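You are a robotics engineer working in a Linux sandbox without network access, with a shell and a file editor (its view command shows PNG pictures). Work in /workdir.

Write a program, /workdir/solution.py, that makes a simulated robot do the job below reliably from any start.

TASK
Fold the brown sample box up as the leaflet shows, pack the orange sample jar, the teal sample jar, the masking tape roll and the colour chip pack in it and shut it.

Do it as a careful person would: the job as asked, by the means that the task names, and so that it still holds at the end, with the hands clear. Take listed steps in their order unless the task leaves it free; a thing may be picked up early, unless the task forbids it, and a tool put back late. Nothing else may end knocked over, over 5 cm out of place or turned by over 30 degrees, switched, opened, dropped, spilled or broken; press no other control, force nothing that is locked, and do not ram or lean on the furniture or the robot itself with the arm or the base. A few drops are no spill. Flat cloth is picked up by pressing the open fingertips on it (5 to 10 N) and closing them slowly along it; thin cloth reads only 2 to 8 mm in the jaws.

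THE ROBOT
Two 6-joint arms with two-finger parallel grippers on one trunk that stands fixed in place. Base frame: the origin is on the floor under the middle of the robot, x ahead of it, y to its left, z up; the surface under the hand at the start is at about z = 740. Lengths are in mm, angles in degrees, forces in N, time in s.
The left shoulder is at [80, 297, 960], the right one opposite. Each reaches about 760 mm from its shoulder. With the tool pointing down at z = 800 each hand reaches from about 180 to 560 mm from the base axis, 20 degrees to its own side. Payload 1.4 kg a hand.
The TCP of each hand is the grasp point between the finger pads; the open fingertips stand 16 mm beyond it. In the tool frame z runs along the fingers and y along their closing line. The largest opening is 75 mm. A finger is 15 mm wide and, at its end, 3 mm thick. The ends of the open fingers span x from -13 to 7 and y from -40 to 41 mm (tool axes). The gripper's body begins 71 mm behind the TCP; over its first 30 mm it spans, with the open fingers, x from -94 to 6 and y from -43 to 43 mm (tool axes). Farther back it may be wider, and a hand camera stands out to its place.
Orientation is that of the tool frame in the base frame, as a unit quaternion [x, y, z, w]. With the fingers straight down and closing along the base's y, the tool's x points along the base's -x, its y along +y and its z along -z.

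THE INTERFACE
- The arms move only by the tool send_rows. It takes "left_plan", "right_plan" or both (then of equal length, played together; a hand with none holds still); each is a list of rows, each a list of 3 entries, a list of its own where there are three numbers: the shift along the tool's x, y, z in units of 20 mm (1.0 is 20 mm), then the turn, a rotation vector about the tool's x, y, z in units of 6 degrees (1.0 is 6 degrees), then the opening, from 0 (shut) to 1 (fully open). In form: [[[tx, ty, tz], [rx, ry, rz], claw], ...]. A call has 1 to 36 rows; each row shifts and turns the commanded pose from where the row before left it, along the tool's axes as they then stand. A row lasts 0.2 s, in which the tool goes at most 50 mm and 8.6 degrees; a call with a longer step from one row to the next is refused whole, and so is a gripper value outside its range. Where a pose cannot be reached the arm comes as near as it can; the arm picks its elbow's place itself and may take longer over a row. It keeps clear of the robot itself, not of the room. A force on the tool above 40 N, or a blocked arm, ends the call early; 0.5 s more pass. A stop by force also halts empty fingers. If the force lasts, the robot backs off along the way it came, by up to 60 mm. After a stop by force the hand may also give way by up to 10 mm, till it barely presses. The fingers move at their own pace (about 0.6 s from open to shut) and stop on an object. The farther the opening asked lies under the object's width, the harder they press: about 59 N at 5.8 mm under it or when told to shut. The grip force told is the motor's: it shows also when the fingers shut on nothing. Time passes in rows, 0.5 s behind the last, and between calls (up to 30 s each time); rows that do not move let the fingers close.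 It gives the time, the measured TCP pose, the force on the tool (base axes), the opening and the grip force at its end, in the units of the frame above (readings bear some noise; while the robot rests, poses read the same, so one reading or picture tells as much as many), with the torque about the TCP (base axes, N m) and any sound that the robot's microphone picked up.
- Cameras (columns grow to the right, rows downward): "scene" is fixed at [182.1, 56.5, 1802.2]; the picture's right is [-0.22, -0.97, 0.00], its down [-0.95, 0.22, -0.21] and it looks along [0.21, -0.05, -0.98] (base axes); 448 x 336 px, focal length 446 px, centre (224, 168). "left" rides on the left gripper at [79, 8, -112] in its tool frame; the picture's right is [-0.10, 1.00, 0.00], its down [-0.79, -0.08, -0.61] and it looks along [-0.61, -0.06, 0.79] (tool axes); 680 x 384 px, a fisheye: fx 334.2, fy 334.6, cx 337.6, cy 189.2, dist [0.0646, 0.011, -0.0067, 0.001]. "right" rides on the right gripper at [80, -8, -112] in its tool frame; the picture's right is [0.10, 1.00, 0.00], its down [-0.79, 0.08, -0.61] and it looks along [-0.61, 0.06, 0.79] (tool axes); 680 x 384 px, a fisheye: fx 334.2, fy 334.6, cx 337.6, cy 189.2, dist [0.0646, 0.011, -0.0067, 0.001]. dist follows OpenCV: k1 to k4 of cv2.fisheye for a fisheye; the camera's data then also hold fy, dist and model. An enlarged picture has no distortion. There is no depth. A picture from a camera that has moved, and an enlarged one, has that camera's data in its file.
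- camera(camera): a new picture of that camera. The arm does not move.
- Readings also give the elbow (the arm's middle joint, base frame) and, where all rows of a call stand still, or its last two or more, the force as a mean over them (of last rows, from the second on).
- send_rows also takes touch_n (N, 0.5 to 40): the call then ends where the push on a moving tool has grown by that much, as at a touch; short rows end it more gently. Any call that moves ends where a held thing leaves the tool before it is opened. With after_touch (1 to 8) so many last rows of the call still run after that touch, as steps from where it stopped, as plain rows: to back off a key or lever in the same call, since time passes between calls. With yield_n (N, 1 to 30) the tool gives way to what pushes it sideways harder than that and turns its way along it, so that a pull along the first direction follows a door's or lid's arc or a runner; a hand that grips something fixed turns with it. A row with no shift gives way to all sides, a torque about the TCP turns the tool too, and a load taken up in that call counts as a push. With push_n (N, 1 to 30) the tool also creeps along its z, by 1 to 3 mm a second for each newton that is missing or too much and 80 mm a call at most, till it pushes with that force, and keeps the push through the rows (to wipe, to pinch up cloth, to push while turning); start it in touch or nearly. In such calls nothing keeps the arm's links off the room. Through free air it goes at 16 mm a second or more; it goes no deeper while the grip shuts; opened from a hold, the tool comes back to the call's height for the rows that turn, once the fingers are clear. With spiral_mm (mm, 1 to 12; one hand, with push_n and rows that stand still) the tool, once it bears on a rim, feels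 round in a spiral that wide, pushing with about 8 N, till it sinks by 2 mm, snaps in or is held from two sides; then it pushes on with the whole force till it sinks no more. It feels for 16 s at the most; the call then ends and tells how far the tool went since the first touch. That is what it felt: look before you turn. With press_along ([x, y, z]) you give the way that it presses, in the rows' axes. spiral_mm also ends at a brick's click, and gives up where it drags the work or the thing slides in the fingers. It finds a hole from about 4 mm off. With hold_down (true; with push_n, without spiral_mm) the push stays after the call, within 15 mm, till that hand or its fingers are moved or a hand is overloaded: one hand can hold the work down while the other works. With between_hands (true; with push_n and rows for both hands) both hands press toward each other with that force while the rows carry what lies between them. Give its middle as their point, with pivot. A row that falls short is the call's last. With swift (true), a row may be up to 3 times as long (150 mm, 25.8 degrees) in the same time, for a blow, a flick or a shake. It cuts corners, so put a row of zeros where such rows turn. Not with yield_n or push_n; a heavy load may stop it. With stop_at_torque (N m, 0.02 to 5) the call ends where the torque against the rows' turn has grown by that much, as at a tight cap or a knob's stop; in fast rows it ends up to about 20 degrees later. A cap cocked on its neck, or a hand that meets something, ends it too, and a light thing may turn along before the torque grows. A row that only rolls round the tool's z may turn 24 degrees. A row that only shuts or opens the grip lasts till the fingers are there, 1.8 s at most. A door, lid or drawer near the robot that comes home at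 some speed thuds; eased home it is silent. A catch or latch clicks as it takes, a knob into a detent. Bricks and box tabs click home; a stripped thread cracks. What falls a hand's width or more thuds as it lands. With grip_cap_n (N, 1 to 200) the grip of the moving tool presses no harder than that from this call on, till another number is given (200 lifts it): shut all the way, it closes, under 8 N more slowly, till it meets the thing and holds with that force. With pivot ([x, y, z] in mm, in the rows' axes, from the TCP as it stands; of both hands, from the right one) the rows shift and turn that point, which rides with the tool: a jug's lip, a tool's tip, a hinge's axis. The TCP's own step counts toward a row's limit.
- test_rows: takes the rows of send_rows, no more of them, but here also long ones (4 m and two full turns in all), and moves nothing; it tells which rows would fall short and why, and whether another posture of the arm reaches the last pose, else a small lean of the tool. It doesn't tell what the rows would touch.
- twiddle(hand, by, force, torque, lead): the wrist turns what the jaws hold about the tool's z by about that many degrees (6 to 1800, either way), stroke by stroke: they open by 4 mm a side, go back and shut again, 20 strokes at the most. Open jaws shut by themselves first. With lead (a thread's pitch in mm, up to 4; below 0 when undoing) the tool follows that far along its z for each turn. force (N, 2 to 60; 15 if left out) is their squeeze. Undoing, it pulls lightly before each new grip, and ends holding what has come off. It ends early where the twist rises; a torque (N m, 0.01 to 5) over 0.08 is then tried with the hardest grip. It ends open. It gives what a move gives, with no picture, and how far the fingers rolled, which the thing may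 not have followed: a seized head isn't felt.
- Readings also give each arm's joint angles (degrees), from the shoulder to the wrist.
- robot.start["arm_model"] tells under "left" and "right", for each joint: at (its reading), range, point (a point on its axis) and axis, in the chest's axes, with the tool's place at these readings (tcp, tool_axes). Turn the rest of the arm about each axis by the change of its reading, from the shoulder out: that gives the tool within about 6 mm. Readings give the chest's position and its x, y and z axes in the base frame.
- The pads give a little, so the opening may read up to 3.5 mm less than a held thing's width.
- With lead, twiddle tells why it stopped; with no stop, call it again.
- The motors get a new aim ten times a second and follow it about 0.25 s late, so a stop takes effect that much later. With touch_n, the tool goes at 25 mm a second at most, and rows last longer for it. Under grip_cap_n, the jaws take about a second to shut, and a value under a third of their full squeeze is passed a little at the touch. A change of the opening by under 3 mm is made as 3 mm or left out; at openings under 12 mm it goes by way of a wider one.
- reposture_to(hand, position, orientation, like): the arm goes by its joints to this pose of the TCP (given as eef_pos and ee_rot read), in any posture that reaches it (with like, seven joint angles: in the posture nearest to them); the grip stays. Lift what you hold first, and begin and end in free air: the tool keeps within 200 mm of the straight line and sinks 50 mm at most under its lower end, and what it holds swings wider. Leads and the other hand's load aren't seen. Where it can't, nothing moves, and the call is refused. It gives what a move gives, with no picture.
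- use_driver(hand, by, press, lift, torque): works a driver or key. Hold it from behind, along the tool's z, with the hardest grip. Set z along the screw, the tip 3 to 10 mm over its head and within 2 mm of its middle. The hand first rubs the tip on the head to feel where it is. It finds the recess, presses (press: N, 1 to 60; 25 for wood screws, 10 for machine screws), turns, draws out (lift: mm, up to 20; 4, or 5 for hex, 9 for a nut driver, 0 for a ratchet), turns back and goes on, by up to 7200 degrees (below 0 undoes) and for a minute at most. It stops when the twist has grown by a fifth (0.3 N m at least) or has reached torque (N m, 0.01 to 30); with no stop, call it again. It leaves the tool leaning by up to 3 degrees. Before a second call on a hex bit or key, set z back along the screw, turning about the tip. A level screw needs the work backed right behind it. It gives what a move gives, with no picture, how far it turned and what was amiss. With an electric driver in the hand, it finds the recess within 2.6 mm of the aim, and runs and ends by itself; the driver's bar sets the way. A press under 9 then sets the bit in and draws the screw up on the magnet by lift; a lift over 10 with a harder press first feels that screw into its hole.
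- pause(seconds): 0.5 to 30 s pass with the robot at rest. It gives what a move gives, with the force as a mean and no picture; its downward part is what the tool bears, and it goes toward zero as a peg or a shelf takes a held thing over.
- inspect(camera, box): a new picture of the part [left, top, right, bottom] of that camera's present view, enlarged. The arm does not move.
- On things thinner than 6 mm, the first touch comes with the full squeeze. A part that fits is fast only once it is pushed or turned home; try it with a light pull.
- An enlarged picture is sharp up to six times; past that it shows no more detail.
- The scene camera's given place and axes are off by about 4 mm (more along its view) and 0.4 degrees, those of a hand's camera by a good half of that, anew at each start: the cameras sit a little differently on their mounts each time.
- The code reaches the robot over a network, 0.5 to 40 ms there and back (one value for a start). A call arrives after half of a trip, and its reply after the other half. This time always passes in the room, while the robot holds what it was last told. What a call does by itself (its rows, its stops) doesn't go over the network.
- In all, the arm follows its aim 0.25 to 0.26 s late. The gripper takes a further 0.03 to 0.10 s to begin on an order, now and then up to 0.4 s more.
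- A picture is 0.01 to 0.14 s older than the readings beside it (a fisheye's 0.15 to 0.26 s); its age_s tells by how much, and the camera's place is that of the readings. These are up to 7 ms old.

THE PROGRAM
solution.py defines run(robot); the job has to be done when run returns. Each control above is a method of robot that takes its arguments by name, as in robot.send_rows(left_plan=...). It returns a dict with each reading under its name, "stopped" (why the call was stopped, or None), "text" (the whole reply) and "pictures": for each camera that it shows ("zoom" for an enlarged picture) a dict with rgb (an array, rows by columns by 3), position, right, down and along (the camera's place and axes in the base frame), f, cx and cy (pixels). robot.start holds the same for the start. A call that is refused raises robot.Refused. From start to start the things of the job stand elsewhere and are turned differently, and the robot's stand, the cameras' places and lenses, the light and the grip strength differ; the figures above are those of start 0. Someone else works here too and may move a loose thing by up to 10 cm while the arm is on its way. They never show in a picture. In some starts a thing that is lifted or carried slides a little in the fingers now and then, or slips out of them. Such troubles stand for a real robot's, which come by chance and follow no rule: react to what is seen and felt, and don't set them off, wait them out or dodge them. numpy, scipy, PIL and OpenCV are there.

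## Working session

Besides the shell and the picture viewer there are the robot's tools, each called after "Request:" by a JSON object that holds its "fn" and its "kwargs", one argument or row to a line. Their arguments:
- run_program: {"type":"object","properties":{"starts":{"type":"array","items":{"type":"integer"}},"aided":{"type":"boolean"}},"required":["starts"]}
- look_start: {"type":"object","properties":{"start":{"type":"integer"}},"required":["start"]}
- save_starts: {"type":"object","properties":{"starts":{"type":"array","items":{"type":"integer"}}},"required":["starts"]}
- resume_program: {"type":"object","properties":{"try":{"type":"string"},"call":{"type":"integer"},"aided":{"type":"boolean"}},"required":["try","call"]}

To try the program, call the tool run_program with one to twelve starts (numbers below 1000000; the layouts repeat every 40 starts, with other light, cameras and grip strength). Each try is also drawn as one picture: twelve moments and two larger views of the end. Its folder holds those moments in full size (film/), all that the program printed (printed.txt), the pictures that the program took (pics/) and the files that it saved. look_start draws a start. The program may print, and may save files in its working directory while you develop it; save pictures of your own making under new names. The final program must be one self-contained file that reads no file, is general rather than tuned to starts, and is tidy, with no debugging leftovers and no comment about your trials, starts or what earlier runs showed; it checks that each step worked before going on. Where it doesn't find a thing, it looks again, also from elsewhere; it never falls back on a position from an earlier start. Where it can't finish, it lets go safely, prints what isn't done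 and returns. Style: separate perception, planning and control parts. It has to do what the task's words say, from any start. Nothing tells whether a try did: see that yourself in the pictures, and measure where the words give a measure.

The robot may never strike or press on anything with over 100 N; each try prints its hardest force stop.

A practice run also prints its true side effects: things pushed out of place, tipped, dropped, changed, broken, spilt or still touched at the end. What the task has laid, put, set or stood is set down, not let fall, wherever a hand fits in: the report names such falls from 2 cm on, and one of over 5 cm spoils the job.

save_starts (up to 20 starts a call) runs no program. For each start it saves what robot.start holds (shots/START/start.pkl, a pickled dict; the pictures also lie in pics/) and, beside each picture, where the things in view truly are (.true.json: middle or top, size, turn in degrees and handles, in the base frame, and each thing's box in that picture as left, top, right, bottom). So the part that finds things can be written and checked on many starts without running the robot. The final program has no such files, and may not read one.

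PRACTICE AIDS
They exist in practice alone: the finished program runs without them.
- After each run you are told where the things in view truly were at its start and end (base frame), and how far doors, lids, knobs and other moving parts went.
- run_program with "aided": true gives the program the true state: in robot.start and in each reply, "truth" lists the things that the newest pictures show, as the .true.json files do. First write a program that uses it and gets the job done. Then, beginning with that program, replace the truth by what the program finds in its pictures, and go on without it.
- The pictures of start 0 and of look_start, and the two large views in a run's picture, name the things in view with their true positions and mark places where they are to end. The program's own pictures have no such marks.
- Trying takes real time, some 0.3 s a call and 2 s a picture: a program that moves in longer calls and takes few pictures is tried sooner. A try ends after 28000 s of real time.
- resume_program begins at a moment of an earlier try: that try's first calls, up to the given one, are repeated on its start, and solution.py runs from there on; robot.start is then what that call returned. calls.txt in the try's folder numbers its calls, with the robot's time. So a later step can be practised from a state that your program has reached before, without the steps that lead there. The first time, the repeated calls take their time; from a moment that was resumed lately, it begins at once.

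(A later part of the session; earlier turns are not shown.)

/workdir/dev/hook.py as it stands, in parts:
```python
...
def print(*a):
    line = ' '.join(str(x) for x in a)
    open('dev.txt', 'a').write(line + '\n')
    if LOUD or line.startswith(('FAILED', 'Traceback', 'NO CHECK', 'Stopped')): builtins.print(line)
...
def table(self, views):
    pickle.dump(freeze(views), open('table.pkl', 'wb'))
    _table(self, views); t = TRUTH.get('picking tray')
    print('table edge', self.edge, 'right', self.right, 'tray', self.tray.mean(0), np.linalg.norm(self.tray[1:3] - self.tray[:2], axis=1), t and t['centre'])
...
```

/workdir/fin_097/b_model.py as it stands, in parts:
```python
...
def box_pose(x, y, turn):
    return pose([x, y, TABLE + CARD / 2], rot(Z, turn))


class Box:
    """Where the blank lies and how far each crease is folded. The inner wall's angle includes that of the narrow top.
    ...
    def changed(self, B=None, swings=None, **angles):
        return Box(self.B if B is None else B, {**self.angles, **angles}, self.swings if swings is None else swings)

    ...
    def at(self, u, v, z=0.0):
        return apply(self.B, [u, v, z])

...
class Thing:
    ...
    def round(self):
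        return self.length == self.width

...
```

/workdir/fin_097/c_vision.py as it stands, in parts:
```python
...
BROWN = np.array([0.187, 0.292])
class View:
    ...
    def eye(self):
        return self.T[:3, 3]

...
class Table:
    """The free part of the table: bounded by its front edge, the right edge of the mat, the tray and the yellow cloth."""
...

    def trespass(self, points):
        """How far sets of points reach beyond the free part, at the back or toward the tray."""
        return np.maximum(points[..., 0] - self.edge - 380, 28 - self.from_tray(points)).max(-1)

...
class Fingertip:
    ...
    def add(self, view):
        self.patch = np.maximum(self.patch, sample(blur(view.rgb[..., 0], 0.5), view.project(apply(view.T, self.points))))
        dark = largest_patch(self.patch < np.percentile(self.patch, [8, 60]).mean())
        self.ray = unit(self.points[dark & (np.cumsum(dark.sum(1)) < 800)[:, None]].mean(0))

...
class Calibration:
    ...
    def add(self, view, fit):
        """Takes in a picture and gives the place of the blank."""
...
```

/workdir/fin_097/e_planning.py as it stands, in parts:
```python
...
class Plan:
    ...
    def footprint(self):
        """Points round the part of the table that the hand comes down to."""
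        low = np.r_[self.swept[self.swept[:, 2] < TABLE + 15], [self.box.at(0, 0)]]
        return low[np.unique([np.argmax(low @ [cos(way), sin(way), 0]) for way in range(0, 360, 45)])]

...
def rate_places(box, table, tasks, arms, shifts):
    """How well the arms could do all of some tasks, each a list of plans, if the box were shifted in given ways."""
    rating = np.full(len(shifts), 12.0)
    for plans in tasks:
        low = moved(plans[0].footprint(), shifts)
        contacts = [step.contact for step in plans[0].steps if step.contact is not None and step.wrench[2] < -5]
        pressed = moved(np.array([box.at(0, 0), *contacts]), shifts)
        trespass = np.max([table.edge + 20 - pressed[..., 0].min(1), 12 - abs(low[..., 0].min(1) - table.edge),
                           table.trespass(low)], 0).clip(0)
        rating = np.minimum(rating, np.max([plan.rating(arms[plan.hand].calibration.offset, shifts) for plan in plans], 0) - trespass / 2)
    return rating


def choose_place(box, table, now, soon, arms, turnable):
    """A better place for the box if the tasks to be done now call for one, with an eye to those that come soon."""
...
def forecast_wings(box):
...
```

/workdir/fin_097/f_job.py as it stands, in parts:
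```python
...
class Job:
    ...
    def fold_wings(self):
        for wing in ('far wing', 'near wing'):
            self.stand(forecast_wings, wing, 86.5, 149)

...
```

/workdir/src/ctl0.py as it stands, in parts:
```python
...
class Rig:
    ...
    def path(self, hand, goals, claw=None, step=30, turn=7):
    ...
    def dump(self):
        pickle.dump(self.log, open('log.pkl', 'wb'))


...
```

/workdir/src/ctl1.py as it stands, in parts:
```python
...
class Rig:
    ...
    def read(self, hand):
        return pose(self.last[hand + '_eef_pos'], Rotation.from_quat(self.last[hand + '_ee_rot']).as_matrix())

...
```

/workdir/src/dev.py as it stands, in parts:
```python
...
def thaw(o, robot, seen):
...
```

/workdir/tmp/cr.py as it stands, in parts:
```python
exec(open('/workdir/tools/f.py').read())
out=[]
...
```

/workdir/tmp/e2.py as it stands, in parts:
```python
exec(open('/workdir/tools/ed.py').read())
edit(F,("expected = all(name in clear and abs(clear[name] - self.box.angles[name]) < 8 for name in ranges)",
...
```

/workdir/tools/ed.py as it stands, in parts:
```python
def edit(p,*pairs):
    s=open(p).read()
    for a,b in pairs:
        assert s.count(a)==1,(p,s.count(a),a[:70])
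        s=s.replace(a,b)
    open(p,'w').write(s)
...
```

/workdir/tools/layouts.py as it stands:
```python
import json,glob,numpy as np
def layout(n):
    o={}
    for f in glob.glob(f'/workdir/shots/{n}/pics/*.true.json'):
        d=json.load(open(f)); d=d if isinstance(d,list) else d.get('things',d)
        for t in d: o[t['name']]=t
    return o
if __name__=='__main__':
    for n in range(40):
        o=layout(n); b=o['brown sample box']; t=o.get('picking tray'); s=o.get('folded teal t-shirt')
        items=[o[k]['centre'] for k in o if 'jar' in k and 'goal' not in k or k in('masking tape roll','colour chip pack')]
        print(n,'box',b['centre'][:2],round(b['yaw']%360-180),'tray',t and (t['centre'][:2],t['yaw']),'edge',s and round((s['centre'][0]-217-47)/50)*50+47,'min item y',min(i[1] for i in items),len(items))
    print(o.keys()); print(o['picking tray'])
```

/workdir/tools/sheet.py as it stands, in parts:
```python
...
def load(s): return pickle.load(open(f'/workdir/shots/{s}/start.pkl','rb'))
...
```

```bash
cd /workdir && cat fin/b_model.py
```

```text
# ---------------------------------------------------------------- model of the box
# The blank's frame: u across it, v toward the front wall, z = 0 in the middle of the card.
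# Parts on the side of negative u, toward the robot, are called near.

CARD = 3.0


def mirrored(half):
    return half + [(-u, v) for u, v in half[::-1]]


def build_panels():
    """name -> (parent, point on the crease, crease axis, outline)."""
    panels = {
        'base': (None, None, None, mirrored([(91.5, -86.6), (91.5, 86.6)])),
        'front': ('base', (0, 86.6), X, mirrored([(91.5, 86.6), (93.3, 93), (93.3, 139.6)])),
        'top': ('front', (0, 139.6), X, mirrored([(89.3, 139.6), (89.0, 146.4)])),
        'inner': ('top', (0, 146.4), X, mirrored([(89.0, 146.4), (86.2, 198.2)])),
        'back': ('base', (0, -86.6), -X, mirrored([(91.8, -139.3), (91.8, -86.6)])),
        'lid': ('back', (0, -139.3), -X, mirrored([(88, -302.5), (88, -139.3)])),
        'flap': ('lid', (0, -302.5), -X, mirrored([(70.8, -348.2), (82.5, -302.5)])),
    }
    side = [(91.5, -84), (145, -84), (145, 84), (91.5, 84)]
    wing = [(87.1, -296.3), (132.2, -279.3), (132.2, -197), (124, -179.7), (114.8, -164.3), (105.8, -154.5),
            (96.7, -148.3), (87.1, -146.7)]
    ear = [(95.2, 83.3), (143.3, 83.3), (143.3, 123.5), (133.4, 143.6), (95.2, 143.6)]
    for name, s in (('far', 1), ('near', -1)):
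        panels[name] = ('base', (91.5 * s, 0), -s * Y, [(s * u, v) for u, v in side][::s])
        panels[name + ' wing'] = ('lid', (87.1 * s, 0), -s * Y, [(s * u, v) for u, v in wing][::s])
        for end, t in (('front', 1), ('back', -1)):
            panels[f'{name} {end} ear'] = (name, (0, 83.3 * t), t * X, [(s * u, t * v) for u, v in ear][::s * t])
    return panels


def panel_planes(outline):
    """Outward normals and offsets of the planes that bound a panel."""
    corners = np.c_[outline, np.zeros(len(outline))]
    normals = unit(np.cross(np.roll(corners, -1, 0) - corners, Z))
    return np.r_[normals, [Z, -Z]], np.r_[(normals * corners).sum(1), CARD / 2, CARD / 2]


PANELS = build_panels()
HINGES = list(PANELS)[1:]
EARS = ('near front ear', 'far front ear', 'near back ear', 'far back ear')
PLANES = {name: panel_planes(panel[3]) for name, panel in PANELS.items()}


def lineage(name):
    """A panel and all that carry it."""
    return [name] + lineage(PANELS[name][0]) if name else []


def branch(name):
    """A panel and all that it carries."""
    return [other for other in PANELS if name in lineage(other)]


def rest_angle(held):
    """Where a crease springs back to after it was held at an angle."""
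    return 0.68 * (held - 16)


def box_pose(x, y, turn):
    return pose([x, y, TABLE + CARD / 2], rot(Z, turn))


class Box:
    """Where the blank lies and how far each crease is folded. The inner wall's angle includes that of the narrow top.

    `swings` lists other angles that creases may have sprung to unseen; the hands keep clear of those too.
    """

    def __init__(self, B, angles=(), swings=()):
        self.B, self.angles, self.swings = B, {**dict.fromkeys(HINGES, 0.0), **dict(angles)}, swings

    def changed(self, B=None, swings=None, **angles):
        return Box(self.B if B is None else B, {**self.angles, **angles}, self.swings if swings is None else swings)

    @property
    def place(self):
        return self.B[0, 3], self.B[1, 3], bearing(*self.B[:2, 0])

    def at(self, u, v, z=0.0):
        return apply(self.B, [u, v, z])

    def poses(self):
        poses, top = {'base': self.B}, max(0, 0.49 * (self.angles['inner'] - 20))
        angles = {**self.angles, 'top': top, 'inner': self.angles['inner'] - top}
        for name in HINGES:
            parent, point, axis, _ = PANELS[name]
            poses[name] = poses[parent] @ about(np.array([*point, 0.0]), axis, angles[name])
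        return poses

    def crease(self, name, along=0.0):
        parent, point, axis, _ = PANELS[name]
        P = self.poses()[parent]
        return apply(P, np.array([*point, 0.0]) + along * np.abs(axis)), P[:3, :3] @ axis

    def carried(self, name, T, **angles):
        """Where a pose that rides on a panel goes when creases turn to new angles."""
        return self.changed(**angles).poses()[name] @ inv(self.poses()[name]) @ T

    def corners(self):
        return np.concatenate([apply(P, np.c_[PANELS[name][3], np.zeros(len(PANELS[name][3]))])
                               for name, P in self.poses().items()])

    @property
    def opening(self):
        """By how many degrees the lid is raised from lying on the walls."""
        return 180 - self.angles['back'] - self.angles['lid']

    def covers(self, points):
        """Which points lie over the flat blank."""
        return np.array([self.clearance(point[None]) < 0 for point in np.c_[points, np.full(len(points), self.B[2, 3])]], bool)

    def clearance(self, points, skip=()):
        """About how far the nearest of some points is from the card."""
        nearest = min((self.changed(swings=(), **swing).clearance(points, skip) for swing in self.swings), default=np.inf)
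        for name, P in self.poses().items():
            if name not in skip:
                normals, offsets = PLANES[name]
                nearest = min(nearest, (apply(inv(P), points) @ normals.T - offsets).max(-1).min())
        return nearest


class Thing:
    """A thing to be packed: its size, its spot in the box, the paints of its top, and its pose once it has been seen."""

    def __init__(self, name, length, width, height, spot, pattern):
        self.name, self.length, self.width, self.height = name, length, width, height
        self.spot, self.pattern, self.T = spot, pattern, None

    @property
    def round(self):
        return self.length == self.width

    def placed(self, T):
        other = copy.copy(self)
        other.T = T
        return other

    def clearance(self, points):
        a, b, z = np.moveaxis(apply(inv(self.T), points), -1, 0)
        aside = np.hypot(a, b) - self.width / 2 if self.round else np.maximum(abs(a) - self.length / 2, abs(b) - self.width / 2)
        return np.maximum(aside, z - self.height).min()

    def lies_in(self, box):
        """Whether it lies in the box, out of the way of the wings and the tuck flap."""
        T = inv(box.B) @ self.T
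        half = self.width / 2 if self.round else abs(T[:2, :2]) @ [self.length / 2, self.width / 2]
        return bool(np.all(T[:2, 3] - half > [-84, -82]) and np.all(T[:2, 3] + half < [84, 68]))


def things_to_pack():
    """A pattern lists paints with their weights and the rings (radii) or bars (middle, length, width) that they fill."""
    orange = [('orange', 1, (-1, 18.5)), ('orange', -1, (21, 27)), ('teal', -0.6, (21, 27))]
    teal = [('teal', 1, (-1, 18.5)), ('teal', -1, (21, 27)), ('teal', -0.6, (27, 35))]
    roll = [('cream', 1, (15, 25)), ('cream', -0.6, (-1, 11)), ('cream', -0.4, (29, 34))]
    bars = [part for paint, middle in (('teal', -23), ('yellow', -13), ('pink', -3))
            for part in ((paint, 0.36, (middle, 7, 25)), (paint, -0.6, (17, 28, 34)), (paint, -0.3, (-32, 4, 34)))]
    return [Thing('orange sample jar', 39, 39, 30, (10, -44), orange),
            Thing('teal sample jar', 39, 39, 30, (-48, -44), teal),
            Thing('masking tape roll', 53, 53, 19, (40, 26), roll),
            Thing('colour chip pack', 64, 36, 18, (-38, 24), bars)]
```

```bash
cd /workdir && W=135 tools/d.sh 097 start140 2>/dev/null | grep -v heldleft | head -90 | cut -c1-150 | tail -62; cat tools/d.sh
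```

```text
#!/bin/bash
# d.sh run start [from-call] : compact dev log
awk -v a=${3:-0} '{n=$1; if($1=="!!"||$1=="**")n=$2; if($1=="==")n=$3; sub(/-.*/,"",n); if(n+0>=a || n !~ /^[0-9]/) print}' /workdir/runs/$1_*start$2/dev.txt | sed -e 's/\. / /g; s/\.\]/]/g; s/  */ /g; s/\[ /[/g; s/ (the readings.*//; s/the force on the tool passed its limit/force/; s/the held thing left the tool/heldleft/; s/hand out of reach, approached as far as the arm can/REACH/; s/stopped in row/row/; s/ hand)/)/' | cut -c1-${W:-150}
```

View /workdir/runs/097_start140/film.png

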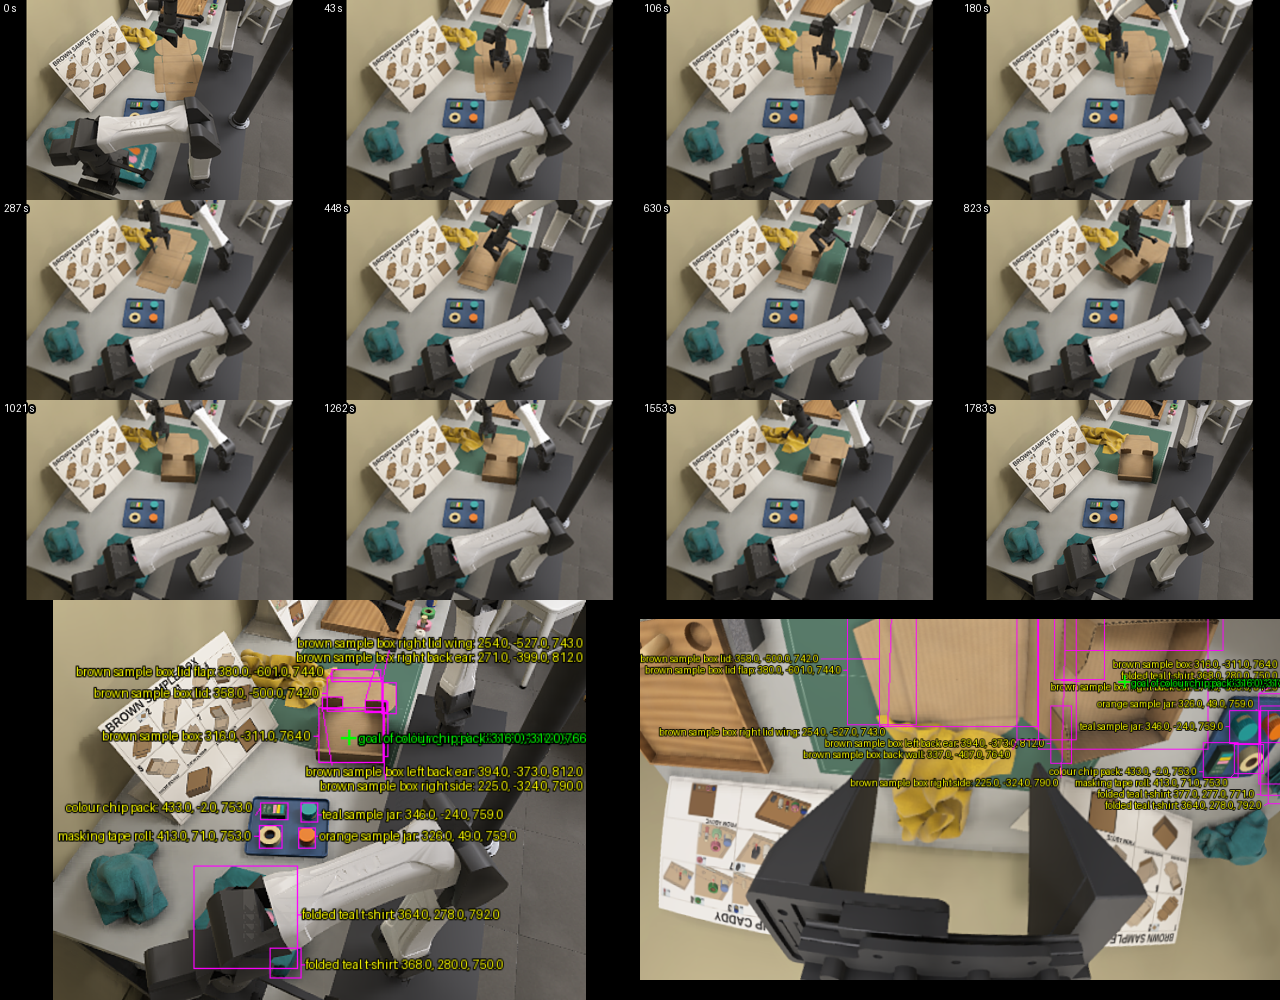

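```bash
cd /workdir && W=135 tools/d.sh 097 140 | grep -v heldleft | sed -n 1,14p;  W=135 tools/d.sh 097 140 440| grep -v heldleft | sed -n 1,24p; ls runs/*/table.pkl | wc -l
cat > tmp/cl.py <<'E'
exec(open('/workdir/tools/f.py').read())
import os
out={}
for f in sorted(glob.glob('/workdir/runs/09[2-9]_*/table.pkl')+glob.glob('/workdir/runs/08[0-9]_*/table.pkl')):
    d=os.path.dirname(f); st=int(d.split('start')[1])
    try:
        views=thaw(pickle.load(open(f,'rb')),None,{})
        for v in views:
            if not hasattr(v,'cast'): v.cast=np.subtract(v.brown or BROWN,BROWN)
        t=Table(views)
    except Exception as e: print(d,e); continue
    out[os.path.basename(d)]=t.__dict__
pickle.dump(out,open('/workdir/tmp/tables.pkl','wb'))
print(sorted({int(k.split('start')[1])%40 for k in out}), len(out))
E
python3 tmp/cl.py
```

```text
16 cal right 5 [-1 -0.7 0.5 1 0 3 0.8 -1.4 -2.8 -0.2 0 0.2] cast [3 1] err [-5.9 -3.7 -1.7]
table edge 130.0 right -750.0 tray [387.1 24.3] [184.3 217.1] None
19-28 drag [300 -340 19] room 27 cost 0 al 0.92/72 [1.6 0 0 0.1] 
31 see 0.88 [300 -341 19] err [-7 -7 -2] near 1/0 far -1/0
54 cal right 12 [-1.6 -0.5 0.5 0.8 -0.4 2.5 1.4 -1.3 -2.8 -0.2 -0.2 0.1] cast [3 1] err [-6.1 -5.4 -2 ]
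70 cal left 5 [1.3 0.3 0.3 -1.1 1.5 2.2 0.8 -0.7 -2.3 -0 0.2 0.1] cast [1 2] err [-6.3 -7.5 -1.6]
74 see 0.93 [301 -341 19] err [-6 -7 -2] 
== CK 75 t 155 next fold_sides real 151
75-87 crease far (24, 6.5) room 22 cost 0 al 0.94/88 [2.7 1.7 -0.9 -0.3] 
91 see 0.92 [298 -344 19] err [-5 -7 -2] far 6/6 ffe 0/0 fbe 1/1
94 see+ 0.93 [296 -344 19] err [-7 -7 -2] far 6/6 ffe -1/0 fbe 1/1
 !! 102 row 1 (right): force at 40 N
94-107 crease far (26, 7) room 17 cost 0 al 0.97/88 [3.2 2.1 -0.7 -0.1] 
111 see 0.92 [298 -345 19] err [-4 -7 -2] far 26/27 ffe 0/0 fbe 1/1
table edge 130.0 right -750.0 tray [387.1 24.3] [184.3 217.1] None
447 see 0.94 [360 -311 -25] err [-3 -3 -2] 
== CK 448 t 904 next fold_wings real 1150
448-460 carry [300 -310 15] room 21 cost 0 al 0.98/161 [0.2 -3.8 0 0.1] 
463 see 0.97 [297 -317 15] err [-7 -6 -2] near 90/89 far 90/89
463-475 crease far wing (24, 6.5) room 22 cost 0 al 0.96/65 [3.8 0.1 0.8 -0 ] 
478 see 0.97 [296 -318 14] err [-7 -7 -2] fw 1/0
481 see+ 0.96 [300 -315 14] err [-3 -4 -2] fw 1/0
481-495 crease far wing (26, 7) room 23 cost 0 al 0.94/70 [-0.2 -1.3 0.3 -0 ] 
498 see 0.97 [296 -317 13] err [-6 -7 -2] fw 1/0
501 see+ 0.95 [298 -315 14] err [-4 -5 -1] fw 1/0
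501-514 crease far wing (21, 7) room 23 cost 0 al 0.90/71 [0.1 -1.1 0.3 0 ] 
517 see 0.99 [293 -317 12] err [-6 -7 -2] fw 1/0
520 see+ 0.95 [296 -315 12] err [-3 -5 -2] fw 1/0
520-532 crease far wing (24, 4) room 25 cost 0 al 0.94/69 [-0.3 -1.5 0.3 -0.1] 
535 see 0.97 [291 -316 11] err [-6 -6 -2] fw 1/0
538 see+ 0.94 [294 -314 12] err [-3 -4 -1] fw 1/0
538-551 crease far wing (24, 6.5) room 26 cost 0 al 0.93/70 [-0.1 -1.5 0.4 -0.2] 
554 see 0.93 [292 -314 11] err [-3 -5 -1] fw 1/0
557 see+ 0.91 [292 -313 11] err [-3 -4 -1] fw 4/0
557-569 crease far wing (26, 7) room 27 cost 0 al 0.91/68 [-0.5 -1.3 0.1 0 ] 
572 see 0.92 [290 -313 10] err [-3 -5 -1] fw 1/0
575 see+ 0.91 [290 -312 10] err [-3 -4 -1] fw 3/0
575-587 crease far wing (21, 7) room 28 cost 0 al 0.92/71 [-0.5 -1.2 0.2 0 ] 
77
[0, 1, 2, 3, 4, 5, 6, 7, 8, 9, 10, 11, 12, 13, 14, 15, 16, 17, 18, 19, 20, 21, 22, 23, 24, 25, 26, 27, 28, 29, 30, 31, 32, 33, 34, 35, 36, 37, 38, 39] 61
```

```bash
cd /workdir && cat > tmp/cl2.py <<'E'
exec(open('/workdir/tools/f.py').read())
T=pickle.load(open('/workdir/tmp/tables.pkl','rb'))
rows=[]
for k,t in T.items():
    lines=open(f'/workdir/runs/{k}/dev.txt').read().split('\n')
    place=None; res={}
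    for i,l in enumerate(lines):
        m=re.match(r'\d+\s+see\+* [\d.]+\s+\[([^\]]*)\]',l)
        if m: place=[float(x) for x in m[1].split()]
        m=re.match(r'\d+-\d+ crease (far wing|far|flap) ',l)
        if m and place and len(t['cloth']):
            name=m[1]; b=Box(box_pose(*place))
            p={'far wing':(140,-238),'far':(153,0),'flap':(-15,-356)}[name]
            d=np.linalg.norm(t['cloth']-b.at(*p)[:2],axis=1).min()
            nxt=next((x for x in lines[i:] if ' see' in x),'')
            mm=re.search({'far wing':'fw','far':'far','flap':'flap'}[name]+r' (-?\d+)/',nxt)
            res.setdefault(name,[]).append((round(d),mm and int(mm[1]),place))
    c=t['cloth']
    print(k,int(k.split('start')[1])%40,len(c),c.min(0) if len(c) else '',c.max(0) if len(c) else '',{n:(r[0][0],len(r))+((r[0][2],) if n=='far wing' else ()) for n,r in res.items()})
E
python3 tmp/cl2.py | sed 's/\.0//g; s/\. / /g; s/\.\]/]/g' | sort -k2,2n
```

```text
085_start0 0 1302 [ 390 -405] [835 540] {'far': (259, 1), 'far wing': (65, 1, [417, -180, -2])}
088_start40 0 1289 [ 545 -400] [ 820 -210] {}
089_start80 0 1328 [ 545 -405] [ 830 -215] {'far': (247, 1), 'far wing': (49, 8, [433, -178, -1]), 'flap': (273, 1)}
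097_start120 0 1105 [ 545 -410] [ 820 -220] {'far': (244, 1), 'far wing': (43, 1, [433, -174, -1]), 'flap': (291, 1)}
087_start41 1 858 [ 555 -585] [ 810 -455] {'far': (228, 1), 'far wing': (94, 4, [391, -294, -15]), 'flap': (192, 1)}
097_start121 1 1297 [ 400 -605] [830 350] {'far': (197, 2), 'far wing': (104, 1, [391, -295, -14]), 'flap': (256, 3)}
092_start2 2 1242 [ 655 -405] [ 895 -210] {'far': (125, 1), 'far wing': (77, 2, [433, -164, 4]), 'flap': (322, 1)}
087_start43 3 1237 [ 320 -555] [755 415] {'far': (104, 2), 'far wing': (17, 1, [411, -263, -10]), 'flap': (120, 1)}
097_start123 3 1359 [ 335 -565] [770 485] {'far': (100, 1), 'far wing': (11, 1, [406, -255, -10]), 'flap': (117, 1)}
089_start44 4 1269 [ 600 -455] [ 865 -255] {'far': (77, 1), 'far wing': (27, 1, [432, -194, 4]), 'flap': (293, 1)}
097_start124 4 1301 [ 600 -465] [ 865 -265] {'far': (71, 1), 'far wing': (93, 1, [414, -223, -5]), 'flap': (321, 1)}
085_start5 5 938 [ 545 -455] [895 500] {'far': (133, 1)}
092_start5 5 976 [ 545 -460] [895 500] {'far': (131, 1), 'far wing': (133, 3, [429, -227, 6]), 'flap': (357, 1)}
089_start46 6 1371 [ 570 -400] [ 860 -205] {'far': (90, 1), 'far wing': (12, 1, [442, -155, -1]), 'flap': (233, 1)}
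092_start46 6 1374 [ 570 -395] [ 860 -205] {'far': (89, 1), 'far wing': (16, 2, [442, -165, -1]), 'flap': (228, 1)}
087_start47 7 1295 [ 480 -460] [895 485] {'far': (192, 1), 'far wing': (120, 1, [424, -235, -1]), 'flap': (335, 1)}
097_start127 7 1138 [ 660 -435] [ 895 -255] {'far': (188, 1), 'far wing': (127, 2, [428, -225, 0]), 'flap': (343, 1)}
089_start48 8 1279 [ 415 -505] [830 450] {'far': (204, 1), 'far wing': (12, 1, [433, -254, 0]), 'flap': (227, 1)}
097_start128 8 1343 [ 395 -505] [850 455] {'far': (208, 1), 'far wing': (76, 1, [411, -260, -10]), 'flap': (265, 1)}
089_start49 9 1201 [ 485 -450] [895 500] {'far': (191, 1), 'far wing': (157, 1, [408, -226, -5]), 'flap': (296, 1)}
097_start129 9 1256 [ 485 -455] [895 520] {'far': (196, 1), 'far wing': (115, 1, [416, -194, -1]), 'flap': (363, 1)}
089_start50 10 1177 [ 475 -560] [895 375] {'far': (181, 2), 'far wing': (203, 1, [407, -297, -20]), 'flap': (295, 1)}
092_start50 10 1129 [ 475 -560] [895 375] {'far': (157, 1), 'far wing': (61, 1, [429, -247, 5]), 'flap': (286, 1)}
097_start130 10 1138 [ 470 -550] [895 390] {'far': (172, 1), 'far wing': (100, 1, [420, -259, 0]), 'flap': (301, 1)}
092_start11 11 1170 [ 550 -555] [ 800 -365] {'far': (135, 1), 'far wing': (71, 1, [417, -273, -16]), 'flap': (165, 1)}
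087_start52 12 984 [ 540 -505] [895 470] {'far': (150, 1), 'far wing': (156, 4, [448, -260, -5]), 'flap': (377, 1)}
097_start132 12 1033 [ 530 -515] [895 455] {'far': (146, 2), 'far wing': (141, 1, [450, -256, -5]), 'flap': (322, 1)}
092_start13 13 1334 [ 500 -465] [ 765 -280] {'far': (150, 1), 'far wing': (10, 1, [408, -226, -5]), 'flap': (159, 1)}
087_start54 14 1185 [ 605 -450] [ 875 -265] {'far': (198, 1), 'far wing': (62, 3, [431, -209, -1]), 'flap': (322, 1)}
092_start15 15 1214 [ 485 -500] [895 455] {'far': (142, 2), 'far wing': (94, 1, [426, -246, 2]), 'flap': (349, 1)}
092_start16 16 1359 [ 545 -455] [ 825 -260] {'far': (149, 1), 'far wing': (31, 8, [421, -207, -1]), 'flap': (271, 1)}
088_start57 17 1312 [ 510 -405] [ 775 -210] {}
089_start97 17 1274 [ 510 -410] [ 770 -215] {'far': (119, 1), 'far wing': (23, 1, [409, -175, -6]), 'flap': (206, 1)}
097_start137 17 1314 [ 510 -415] [ 770 -215] {'far': (113, 1), 'far wing': (11, 1, [418, -171, -6]), 'flap': (214, 1)}
092_start18 18 1335 [ 555 -440] [ 820 -255] {'far': (208, 1), 'far wing': (4, 1, [434, -196, -0]), 'flap': (234, 1)}
092_start19 19 1217 [ 380 -455] [820 505] {'far': (90, 1), 'far wing': (26, 1, [419, -195, -0]), 'flap': (226, 1)}
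087_start60 20 962 [ 340 -605] [750 300] {'far': (158, 1), 'far wing': (75, 1, [364, -302, -19]), 'flap': (114, 1)}
097_start140 20 982 [ 495 -630] [ 760 -435] {'far': (172, 2), 'far wing': (11, 20, [297, -317, 15])}
092_start21 21 1247 [ 390 -565] [830 405] {'far': (66, 1), 'far wing': (103, 1, [410, -280, -16]), 'flap': (250, 1)}
095_start62 22 1088 [ 600 -450] [ 850 -255] {'far': (80, 1), 'far wing': (114, 1, [432, -209, -10]), 'flap': (316, 1)}
087_start63 23 958 [ 410 -530] [815 390] {'far': (139, 1), 'far wing': (87, 1, [401, -282, -10]), 'flap': (254, 1)}
095_start64 24 1151 [ 665 -510] [ 895 -320] {'far': (169, 4), 'far wing': (94, 2, [411, -153, 5]), 'flap': (357, 1)}
095_start65 25 1312 [ 400 -555] [830 425] {'far': (125, 1), 'far wing': (98, 1, [413, -281, -15]), 'flap': (228, 1)}
085_start26 26 1076 [ 610 -570] [ 870 -370] {'far': (121, 1), 'far wing': (196, 5, [370, -313, -16]), 'flap': (336, 1)}
089_start66 26 1087 [ 610 -560] [ 880 -375] {}
092_start66 26 1039 [ 620 -560] [ 880 -380] {'far': (130, 2), 'far wing': (176, 1, [383, -293, -15]), 'flap': (240, 1)}
095_start67 27 1197 [ 420 -485] [850 445] {'far': (137, 1), 'far wing': (75, 1, [430, -261, -5]), 'flap': (306, 1)}
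095_start68 28 1243 [ 520 -445] [ 780 -265] {'far': (154, 1), 'far wing': (5, 1, [308, -215, 19]), 'flap': (166, 1)}
095_start69 29 1267 [ 660 -550] [ 895 -355] {'far': (183, 1), 'far wing': (132, 1, [411, -263, -5]), 'flap': (275, 1)}
089_start70 30 1269 [ 465 -555] [895 395] {'far': (112, 1), 'far wing': (162, 1, [421, -283, -15]), 'flap': (327, 1)}
095_start71 31 1276 [ 380 -495] [815 460] {'far': (122, 1), 'far wing': (44, 1, [416, -244, -5]), 'flap': (279, 1)}
095_start72 32 1215 [ 390 -560] [810 400] {'far': (155, 1), 'far wing': (94, 1, [398, -279, -14]), 'flap': (242, 1)}
085_start33 33 1277 [ 380 -400] [805 565] {'far': (145, 1), 'far wing': (67, 4, [453, -164, -16]), 'flap': (302, 1)}
095_start74 34 1236 [ 485 -510] [895 455] {'far': (139, 2), 'far wing': (131, 3, [412, -244, -5]), 'flap': (335, 1)}
095_start75 35 1304 [ 450 -510] [885 455] {'far': (105, 1), 'far wing': (111, 1, [419, -264, -6]), 'flap': (276, 1)}
095_start76 36 1319 [ 480 -460] [895 535] {'far': (168, 1), 'far wing': (92, 2, [430, -221, -0]), 'flap': (309, 1)}
088_start77 37 1168 [ 330 -490] [765 445] {}
089_start117 37 1113 [ 325 -490] [760 485] {'far': (234, 1), 'far wing': (40, 5, [401, -245, -10]), 'flap': (142, 1)}
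097_start157 37 1170 [ 335 -485] [770 445] {'far': (244, 1), 'far wing': (5, 20, [317, -249, 14]), 'flap': (150, 1)}
087_start78 38 1315 [ 610 -415] [ 870 -215] {'far': (106, 1), 'far wing': (25, 1, [442, -175, 5]), 'flap': (308, 1)}
095_start79 39 1136 [ 430 -460] [875 500] {'far': (159, 2), 'far wing': (65, 1, [443, -202, -5]), 'flap': (296, 1)}
```

```bash
cd /workdir && cat tools/ed.py; sed -n 1,30p fin/a_geometry.py; sed -n 322,335p fin/c_vision.py
cat > tmp/e1.py <<'E'
exec(open('/workdir/tools/ed.py').read())
edit(C,('''    def trespass(self, points):
        """How far sets of points reach beyond''','''    def from_cloth(self, points):
        return KDTree(self.cloth).query(points[..., :2])[0]

    def trespass(self, points):
        """How far sets of points reach beyond'''))
edit(E,('''                           table.trespass(low)], 0).clip(0)''','''                           table.trespass(low), 45 - table.from_cloth(low).min(1)], 0).clip(0)'''))
E
python3 tmp/e1.py; python3 -c "
from scipy.spatial import KDTree
import numpy as np, scipy
print(scipy.__version__, KDTree(np.zeros((0,2))).query(np.zeros((3,2,2)))[0])"
```

```text
def edit(p,*pairs):
    s=open(p).read()
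    for a,b in pairs:
        assert s.count(a)==1,(p,s.count(a),a[:70])
        s=s.replace(a,b)
    open(p,'w').write(s)
def between(p,a,b):
    s=open(p).read(); i=s.index(a); return s[i:s.index(b,i)]
A,B,C,D,E,F=['/workdir/fin/'+n+'.py' for n in ('a_geometry','b_model','c_vision','d_control','e_planning','f_job')]; H='/workdir/dev/hook.py'
"""Folds a mailer box from its flat blank, packs four things from a tray into it and shuts it.

Lengths are in mm, angles in degrees, forces in N. The parts of this file: geometry, the model of
the box, perception, control of the arms, planning of hand poses, and the job itself.
"""
import contextlib
import copy
import functools
import itertools
import re

import cv2
import numpy as np
from scipy import ndimage
from scipy.optimize import least_squares
from scipy.spatial.transform import Rotation


class Failure(Exception):
    """A step of the job could not be done."""


# ---------------------------------------------------------------- geometry

X, Y, Z = np.eye(3)
TABLE = 740.0
PLATFORM = 152.0
OPEN = 75.0
TIP = 16.0
SIDE = {'left': 1, 'right': -1}


GRID = 5.0
MAP_X, MAP_Y = np.arange(50, 900, GRID), np.arange(-800, 600, GRID)


def top_map(view, image, z=TABLE):
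    """An image of a view laid out on a level plane, rows along x and columns along y."""
    points = np.stack(np.broadcast_arrays(MAP_X[:, None], MAP_Y, z), -1)
    return sample(image * view.free, view.project(points))


def find_blank(view):
    """The flat blank in a picture of the whole table, which is balanced by it."""
1.16.1 [[inf inf]
 [inf inf]
 [inf inf]]
```

```bash
cd /workdir && sed -i 's/^from scipy.spatial.transform import Rotation/from scipy.spatial import KDTree\nfrom scipy.spatial.transform import Rotation/' fin/a_geometry.py && cat > tmp/cl3.py <<'E'
exec(open('/workdir/tools/f.py').read())
T=pickle.load(open('/workdir/tmp/tables.pkl','rb'))
done=set()
keys=[k for k in sorted(T,reverse=True)]
part=int(sys.argv[1])
for k in keys:
    lay=int(k.split('start')[1])%40
    if lay in done or lay%2!=part: continue
    fs=sorted(glob.glob(f'/workdir/runs/{k}/ck_*.pkl'),key=lambda f:float(f.split('ck_')[1].split('_')[0]))
    job=None
    for f in fs:
        o=pickle.load(open(f,'rb'))
        if o[3]==4: job=thaw(o[0],None,{}); break
    if not job: continue
    done.add(lay)
    job.table.cloth=T[k]['cloth']; job.box.__dict__.setdefault('swings',())
    box=job.box; out='%2d %s from %s'%(lay,k,np.round(box.place))
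    t0=time.time()
    for planner,args,res in [(plan_crease,('far wing',),{'far wing':20}),(plan_stand,('far wing',149),{'far wing':88}),(plan_crease,('near wing',),{'near wing':20}),(plan_stand,('near wing',149),{'near wing':78}),(plan_overfold,('near wing',149),{'near wing':88}),(plan_crease,('flap',),{'flap':20}),(plan_stand,('flap',100),{'flap':55})]:
        B=choose_place(box,job.table,[planner(box,*args)],forecast_wings(box),job.arms,True)
        if B is not None: box=box.changed(B); out+=' ->%s'%np.round(box.place)
        pl=list(planner(box,*args))
        out+=' %.0f'%rate_places(box,job.table,[pl],job.arms,np.eye(4)[None])[0]
        if 'far' in args[0]: out+='(%.0f)'%job.table.from_cloth(pl[0].footprint()).min()
        box=box.changed(**res)
    print(out,'t%.0f'%(time.time()-t0),flush=True)
E
(python3 tmp/cl3.py 0 > tmp/o0 2>&1 & python3 tmp/cl3.py 1 > tmp/o1 2>&1; wait); cat tmp/o0 tmp/o1 | sort -n | sed 's/\. / /g; s/\.\]/]/g; s/  */ /g'
```

```text
 0 097_start120 from [ 433 -174 -1] ->[ 430 -160 -10] 12(62) 12(64) 10 ->[ 450 -150 -15] 5 9 12 12 t12
 1 097_start121 from [ 391 -295 -14] 12(95) 12(98) ->[ 440 -250 -15] 12 5 9 12 12 t11
 2 092_start2 from [ 433 -164 4] 12(79) 12(81) ->[ 420 -140 0] 11 5 ->[500 -50 -30] 11 ->[500 -50 -25] 12 12 t15
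 3 097_start123 from [ 406 -255 -10] ->[ 300 -140 20] 12(46) 12(47) 12 5 10 12 12 t13
 4 097_start124 from [ 414 -223 -5] 12(80) 12(83) ->[ 470 -220 -25] 12 4 9 12 12 t13
 5 092_start5 from [ 429 -227 6] 11(133) 9(136) ->[ 430 -160 5] 9 5 6 12 12 t15
 6 092_start46 from [ 442 -165 -1] ->[ 460 -160 -20] 12(75) 12(78) 9 ->[ 460 -160 -15] 5 ->[ 450 -110 -25] 12 9 9 t16
 7 097_start127 from [ 428 -225 0] 12(128) 11(130) ->[ 410 -170 0] 12 5 8 12 12 t12
 8 097_start128 from [ 411 -260 -10] 12(65) 12(67) ->[ 460 -180 -20] 10 ->[ 460 -180 -15] 5 ->[ 460 -100 -25] 12 12 12 t20
 9 097_start129 from [ 416 -194 -1] 12(106) 12(109) 7 5 ->[ 500 -150 -30] 12 ->[ 500 -150 -25] 12 12 t14
10 097_start130 from [ 420 -259 0] 10(95) 8(98) ->[ 420 -170 0] 12 5 6 12 12 t16
11 092_start11 from [ 417 -273 -16] 12(59) 12(62) ->[ 320 -180 20] 11 5 6 12 12 t19
12 097_start132 from [ 450 -256 -5] 11(130) 11(133) ->[ 450 -140 5] 6 5 ->[ 530 -150 -30] 10 10 12 t15
13 092_start13 from [ 408 -226 -5] ->[300 -60 20] 11(42) 11(42) 12 6 12 12 12 t11
15 092_start15 from [ 426 -246 2] 9(94) 8(96) ->[ 410 -170 0] 12 5 8 12 12 t12
16 092_start16 from [ 421 -207 -1] ->[ 410 -210 -5] 12(50) 12(53) 12 5 10 12 12 t14
17 097_start137 from [ 418 -171 -6] ->[ 420 -180 -15] 11(43) 7(45) ->[ 420 -170 -5] 12 4 7 12 12 t17
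18 092_start18 from [ 434 -196 -0] ->[ 440 -200 -15] 12(54) 12(57) 9 ->[ 450 -160 -15] 5 9 12 12 t14
19 092_start19 from [ 457 -192 0] ->[ 440 -190 -10] 10(41) 12(44) 10 ->[ 450 -190 -10] 5 ->[460 -50 -25] 12 12 12 t20
20 097_start140 from [ 360 -311 -25] ->[ 300 -210 15] 12(45) 12(47) ->[ 310 -210 15] 12 6 10 12 12 t12
21 092_start21 from [ 410 -280 -16] 12(92) 12(94) ->[ 470 -190 -20] 6 ->[ 460 -190 -10] 5 ->[ 460 -190 -20] 6 12 12 t16
22 095_start62 from [ 442 -223 5] ->[ 430 -210 -10] 12(103) 12(106) 10 5 9 12 12 t14
24 095_start64 from [ 438 -232 5] ->[ 410 -150 5] 12(89) 12(92) ->[ 520 -120 -25] 7 5 6 12 12 t22
25 095_start65 from [ 413 -281 -15] 12(86) 12(89) ->[ 470 -140 -20] 10 ->[ 470 -140 -15] 5 6 12 12 t20
26 092_start66 from [ 383 -293 -15] 12(162) 12(164) ->[ 460 -270 -25] 10 ->[ 490 -210 -25] 5 9 12 12 t14
27 095_start67 from [ 430 -261 -5] 12(64) 12(66) ->[ 420 -180 -5] 12 5 8 12 12 t13
28 095_start68 from [ 422 -219 -5] ->[310 -50 20] 12(46) 12(47) 12 5 8 12 12 t12
29 095_start69 from [ 411 -263 -5] 12(123) 12(126) ->[ 410 -160 5] 11 5 6 12 12 t17
31 095_start71 from [ 416 -244 -5] ->[ 430 -250 -10] 12(47) 12(49) ->[ 440 -200 -10] 12 5 ->[ 440 -120 -20] 11 12 12 t23
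32 095_start72 from [ 398 -279 -14] 12(83) 12(86) ->[ 460 -170 -20] 11 3 9 12 12 t14
34 095_start74 from [ 412 -244 -5] 12(125) 12(128) ->[ 410 -190 0] 12 5 9 12 12 t13
35 095_start75 from [ 419 -264 -6] 12(98) 12(101) ->[ 420 -180 -5] 12 5 8 12 12 t12
36 095_start76 from [ 440 -227 5] ->[ 430 -220 0] 12(82) 12(85) 8 5 ->[500 -60 -30] 12 ->[500 -60 -25] 12 12 t20
37 097_start157 from [ 414 -252 -5] ->[300 -90 20] 12(47) 12(47) 12 6 11 12 12 t11
39 095_start79 from [ 441 -203 5] ->[ 440 -200 -5] 12(60) 12(63) 9 5 ->[490 -80 -30] 12 12 12 t19
```

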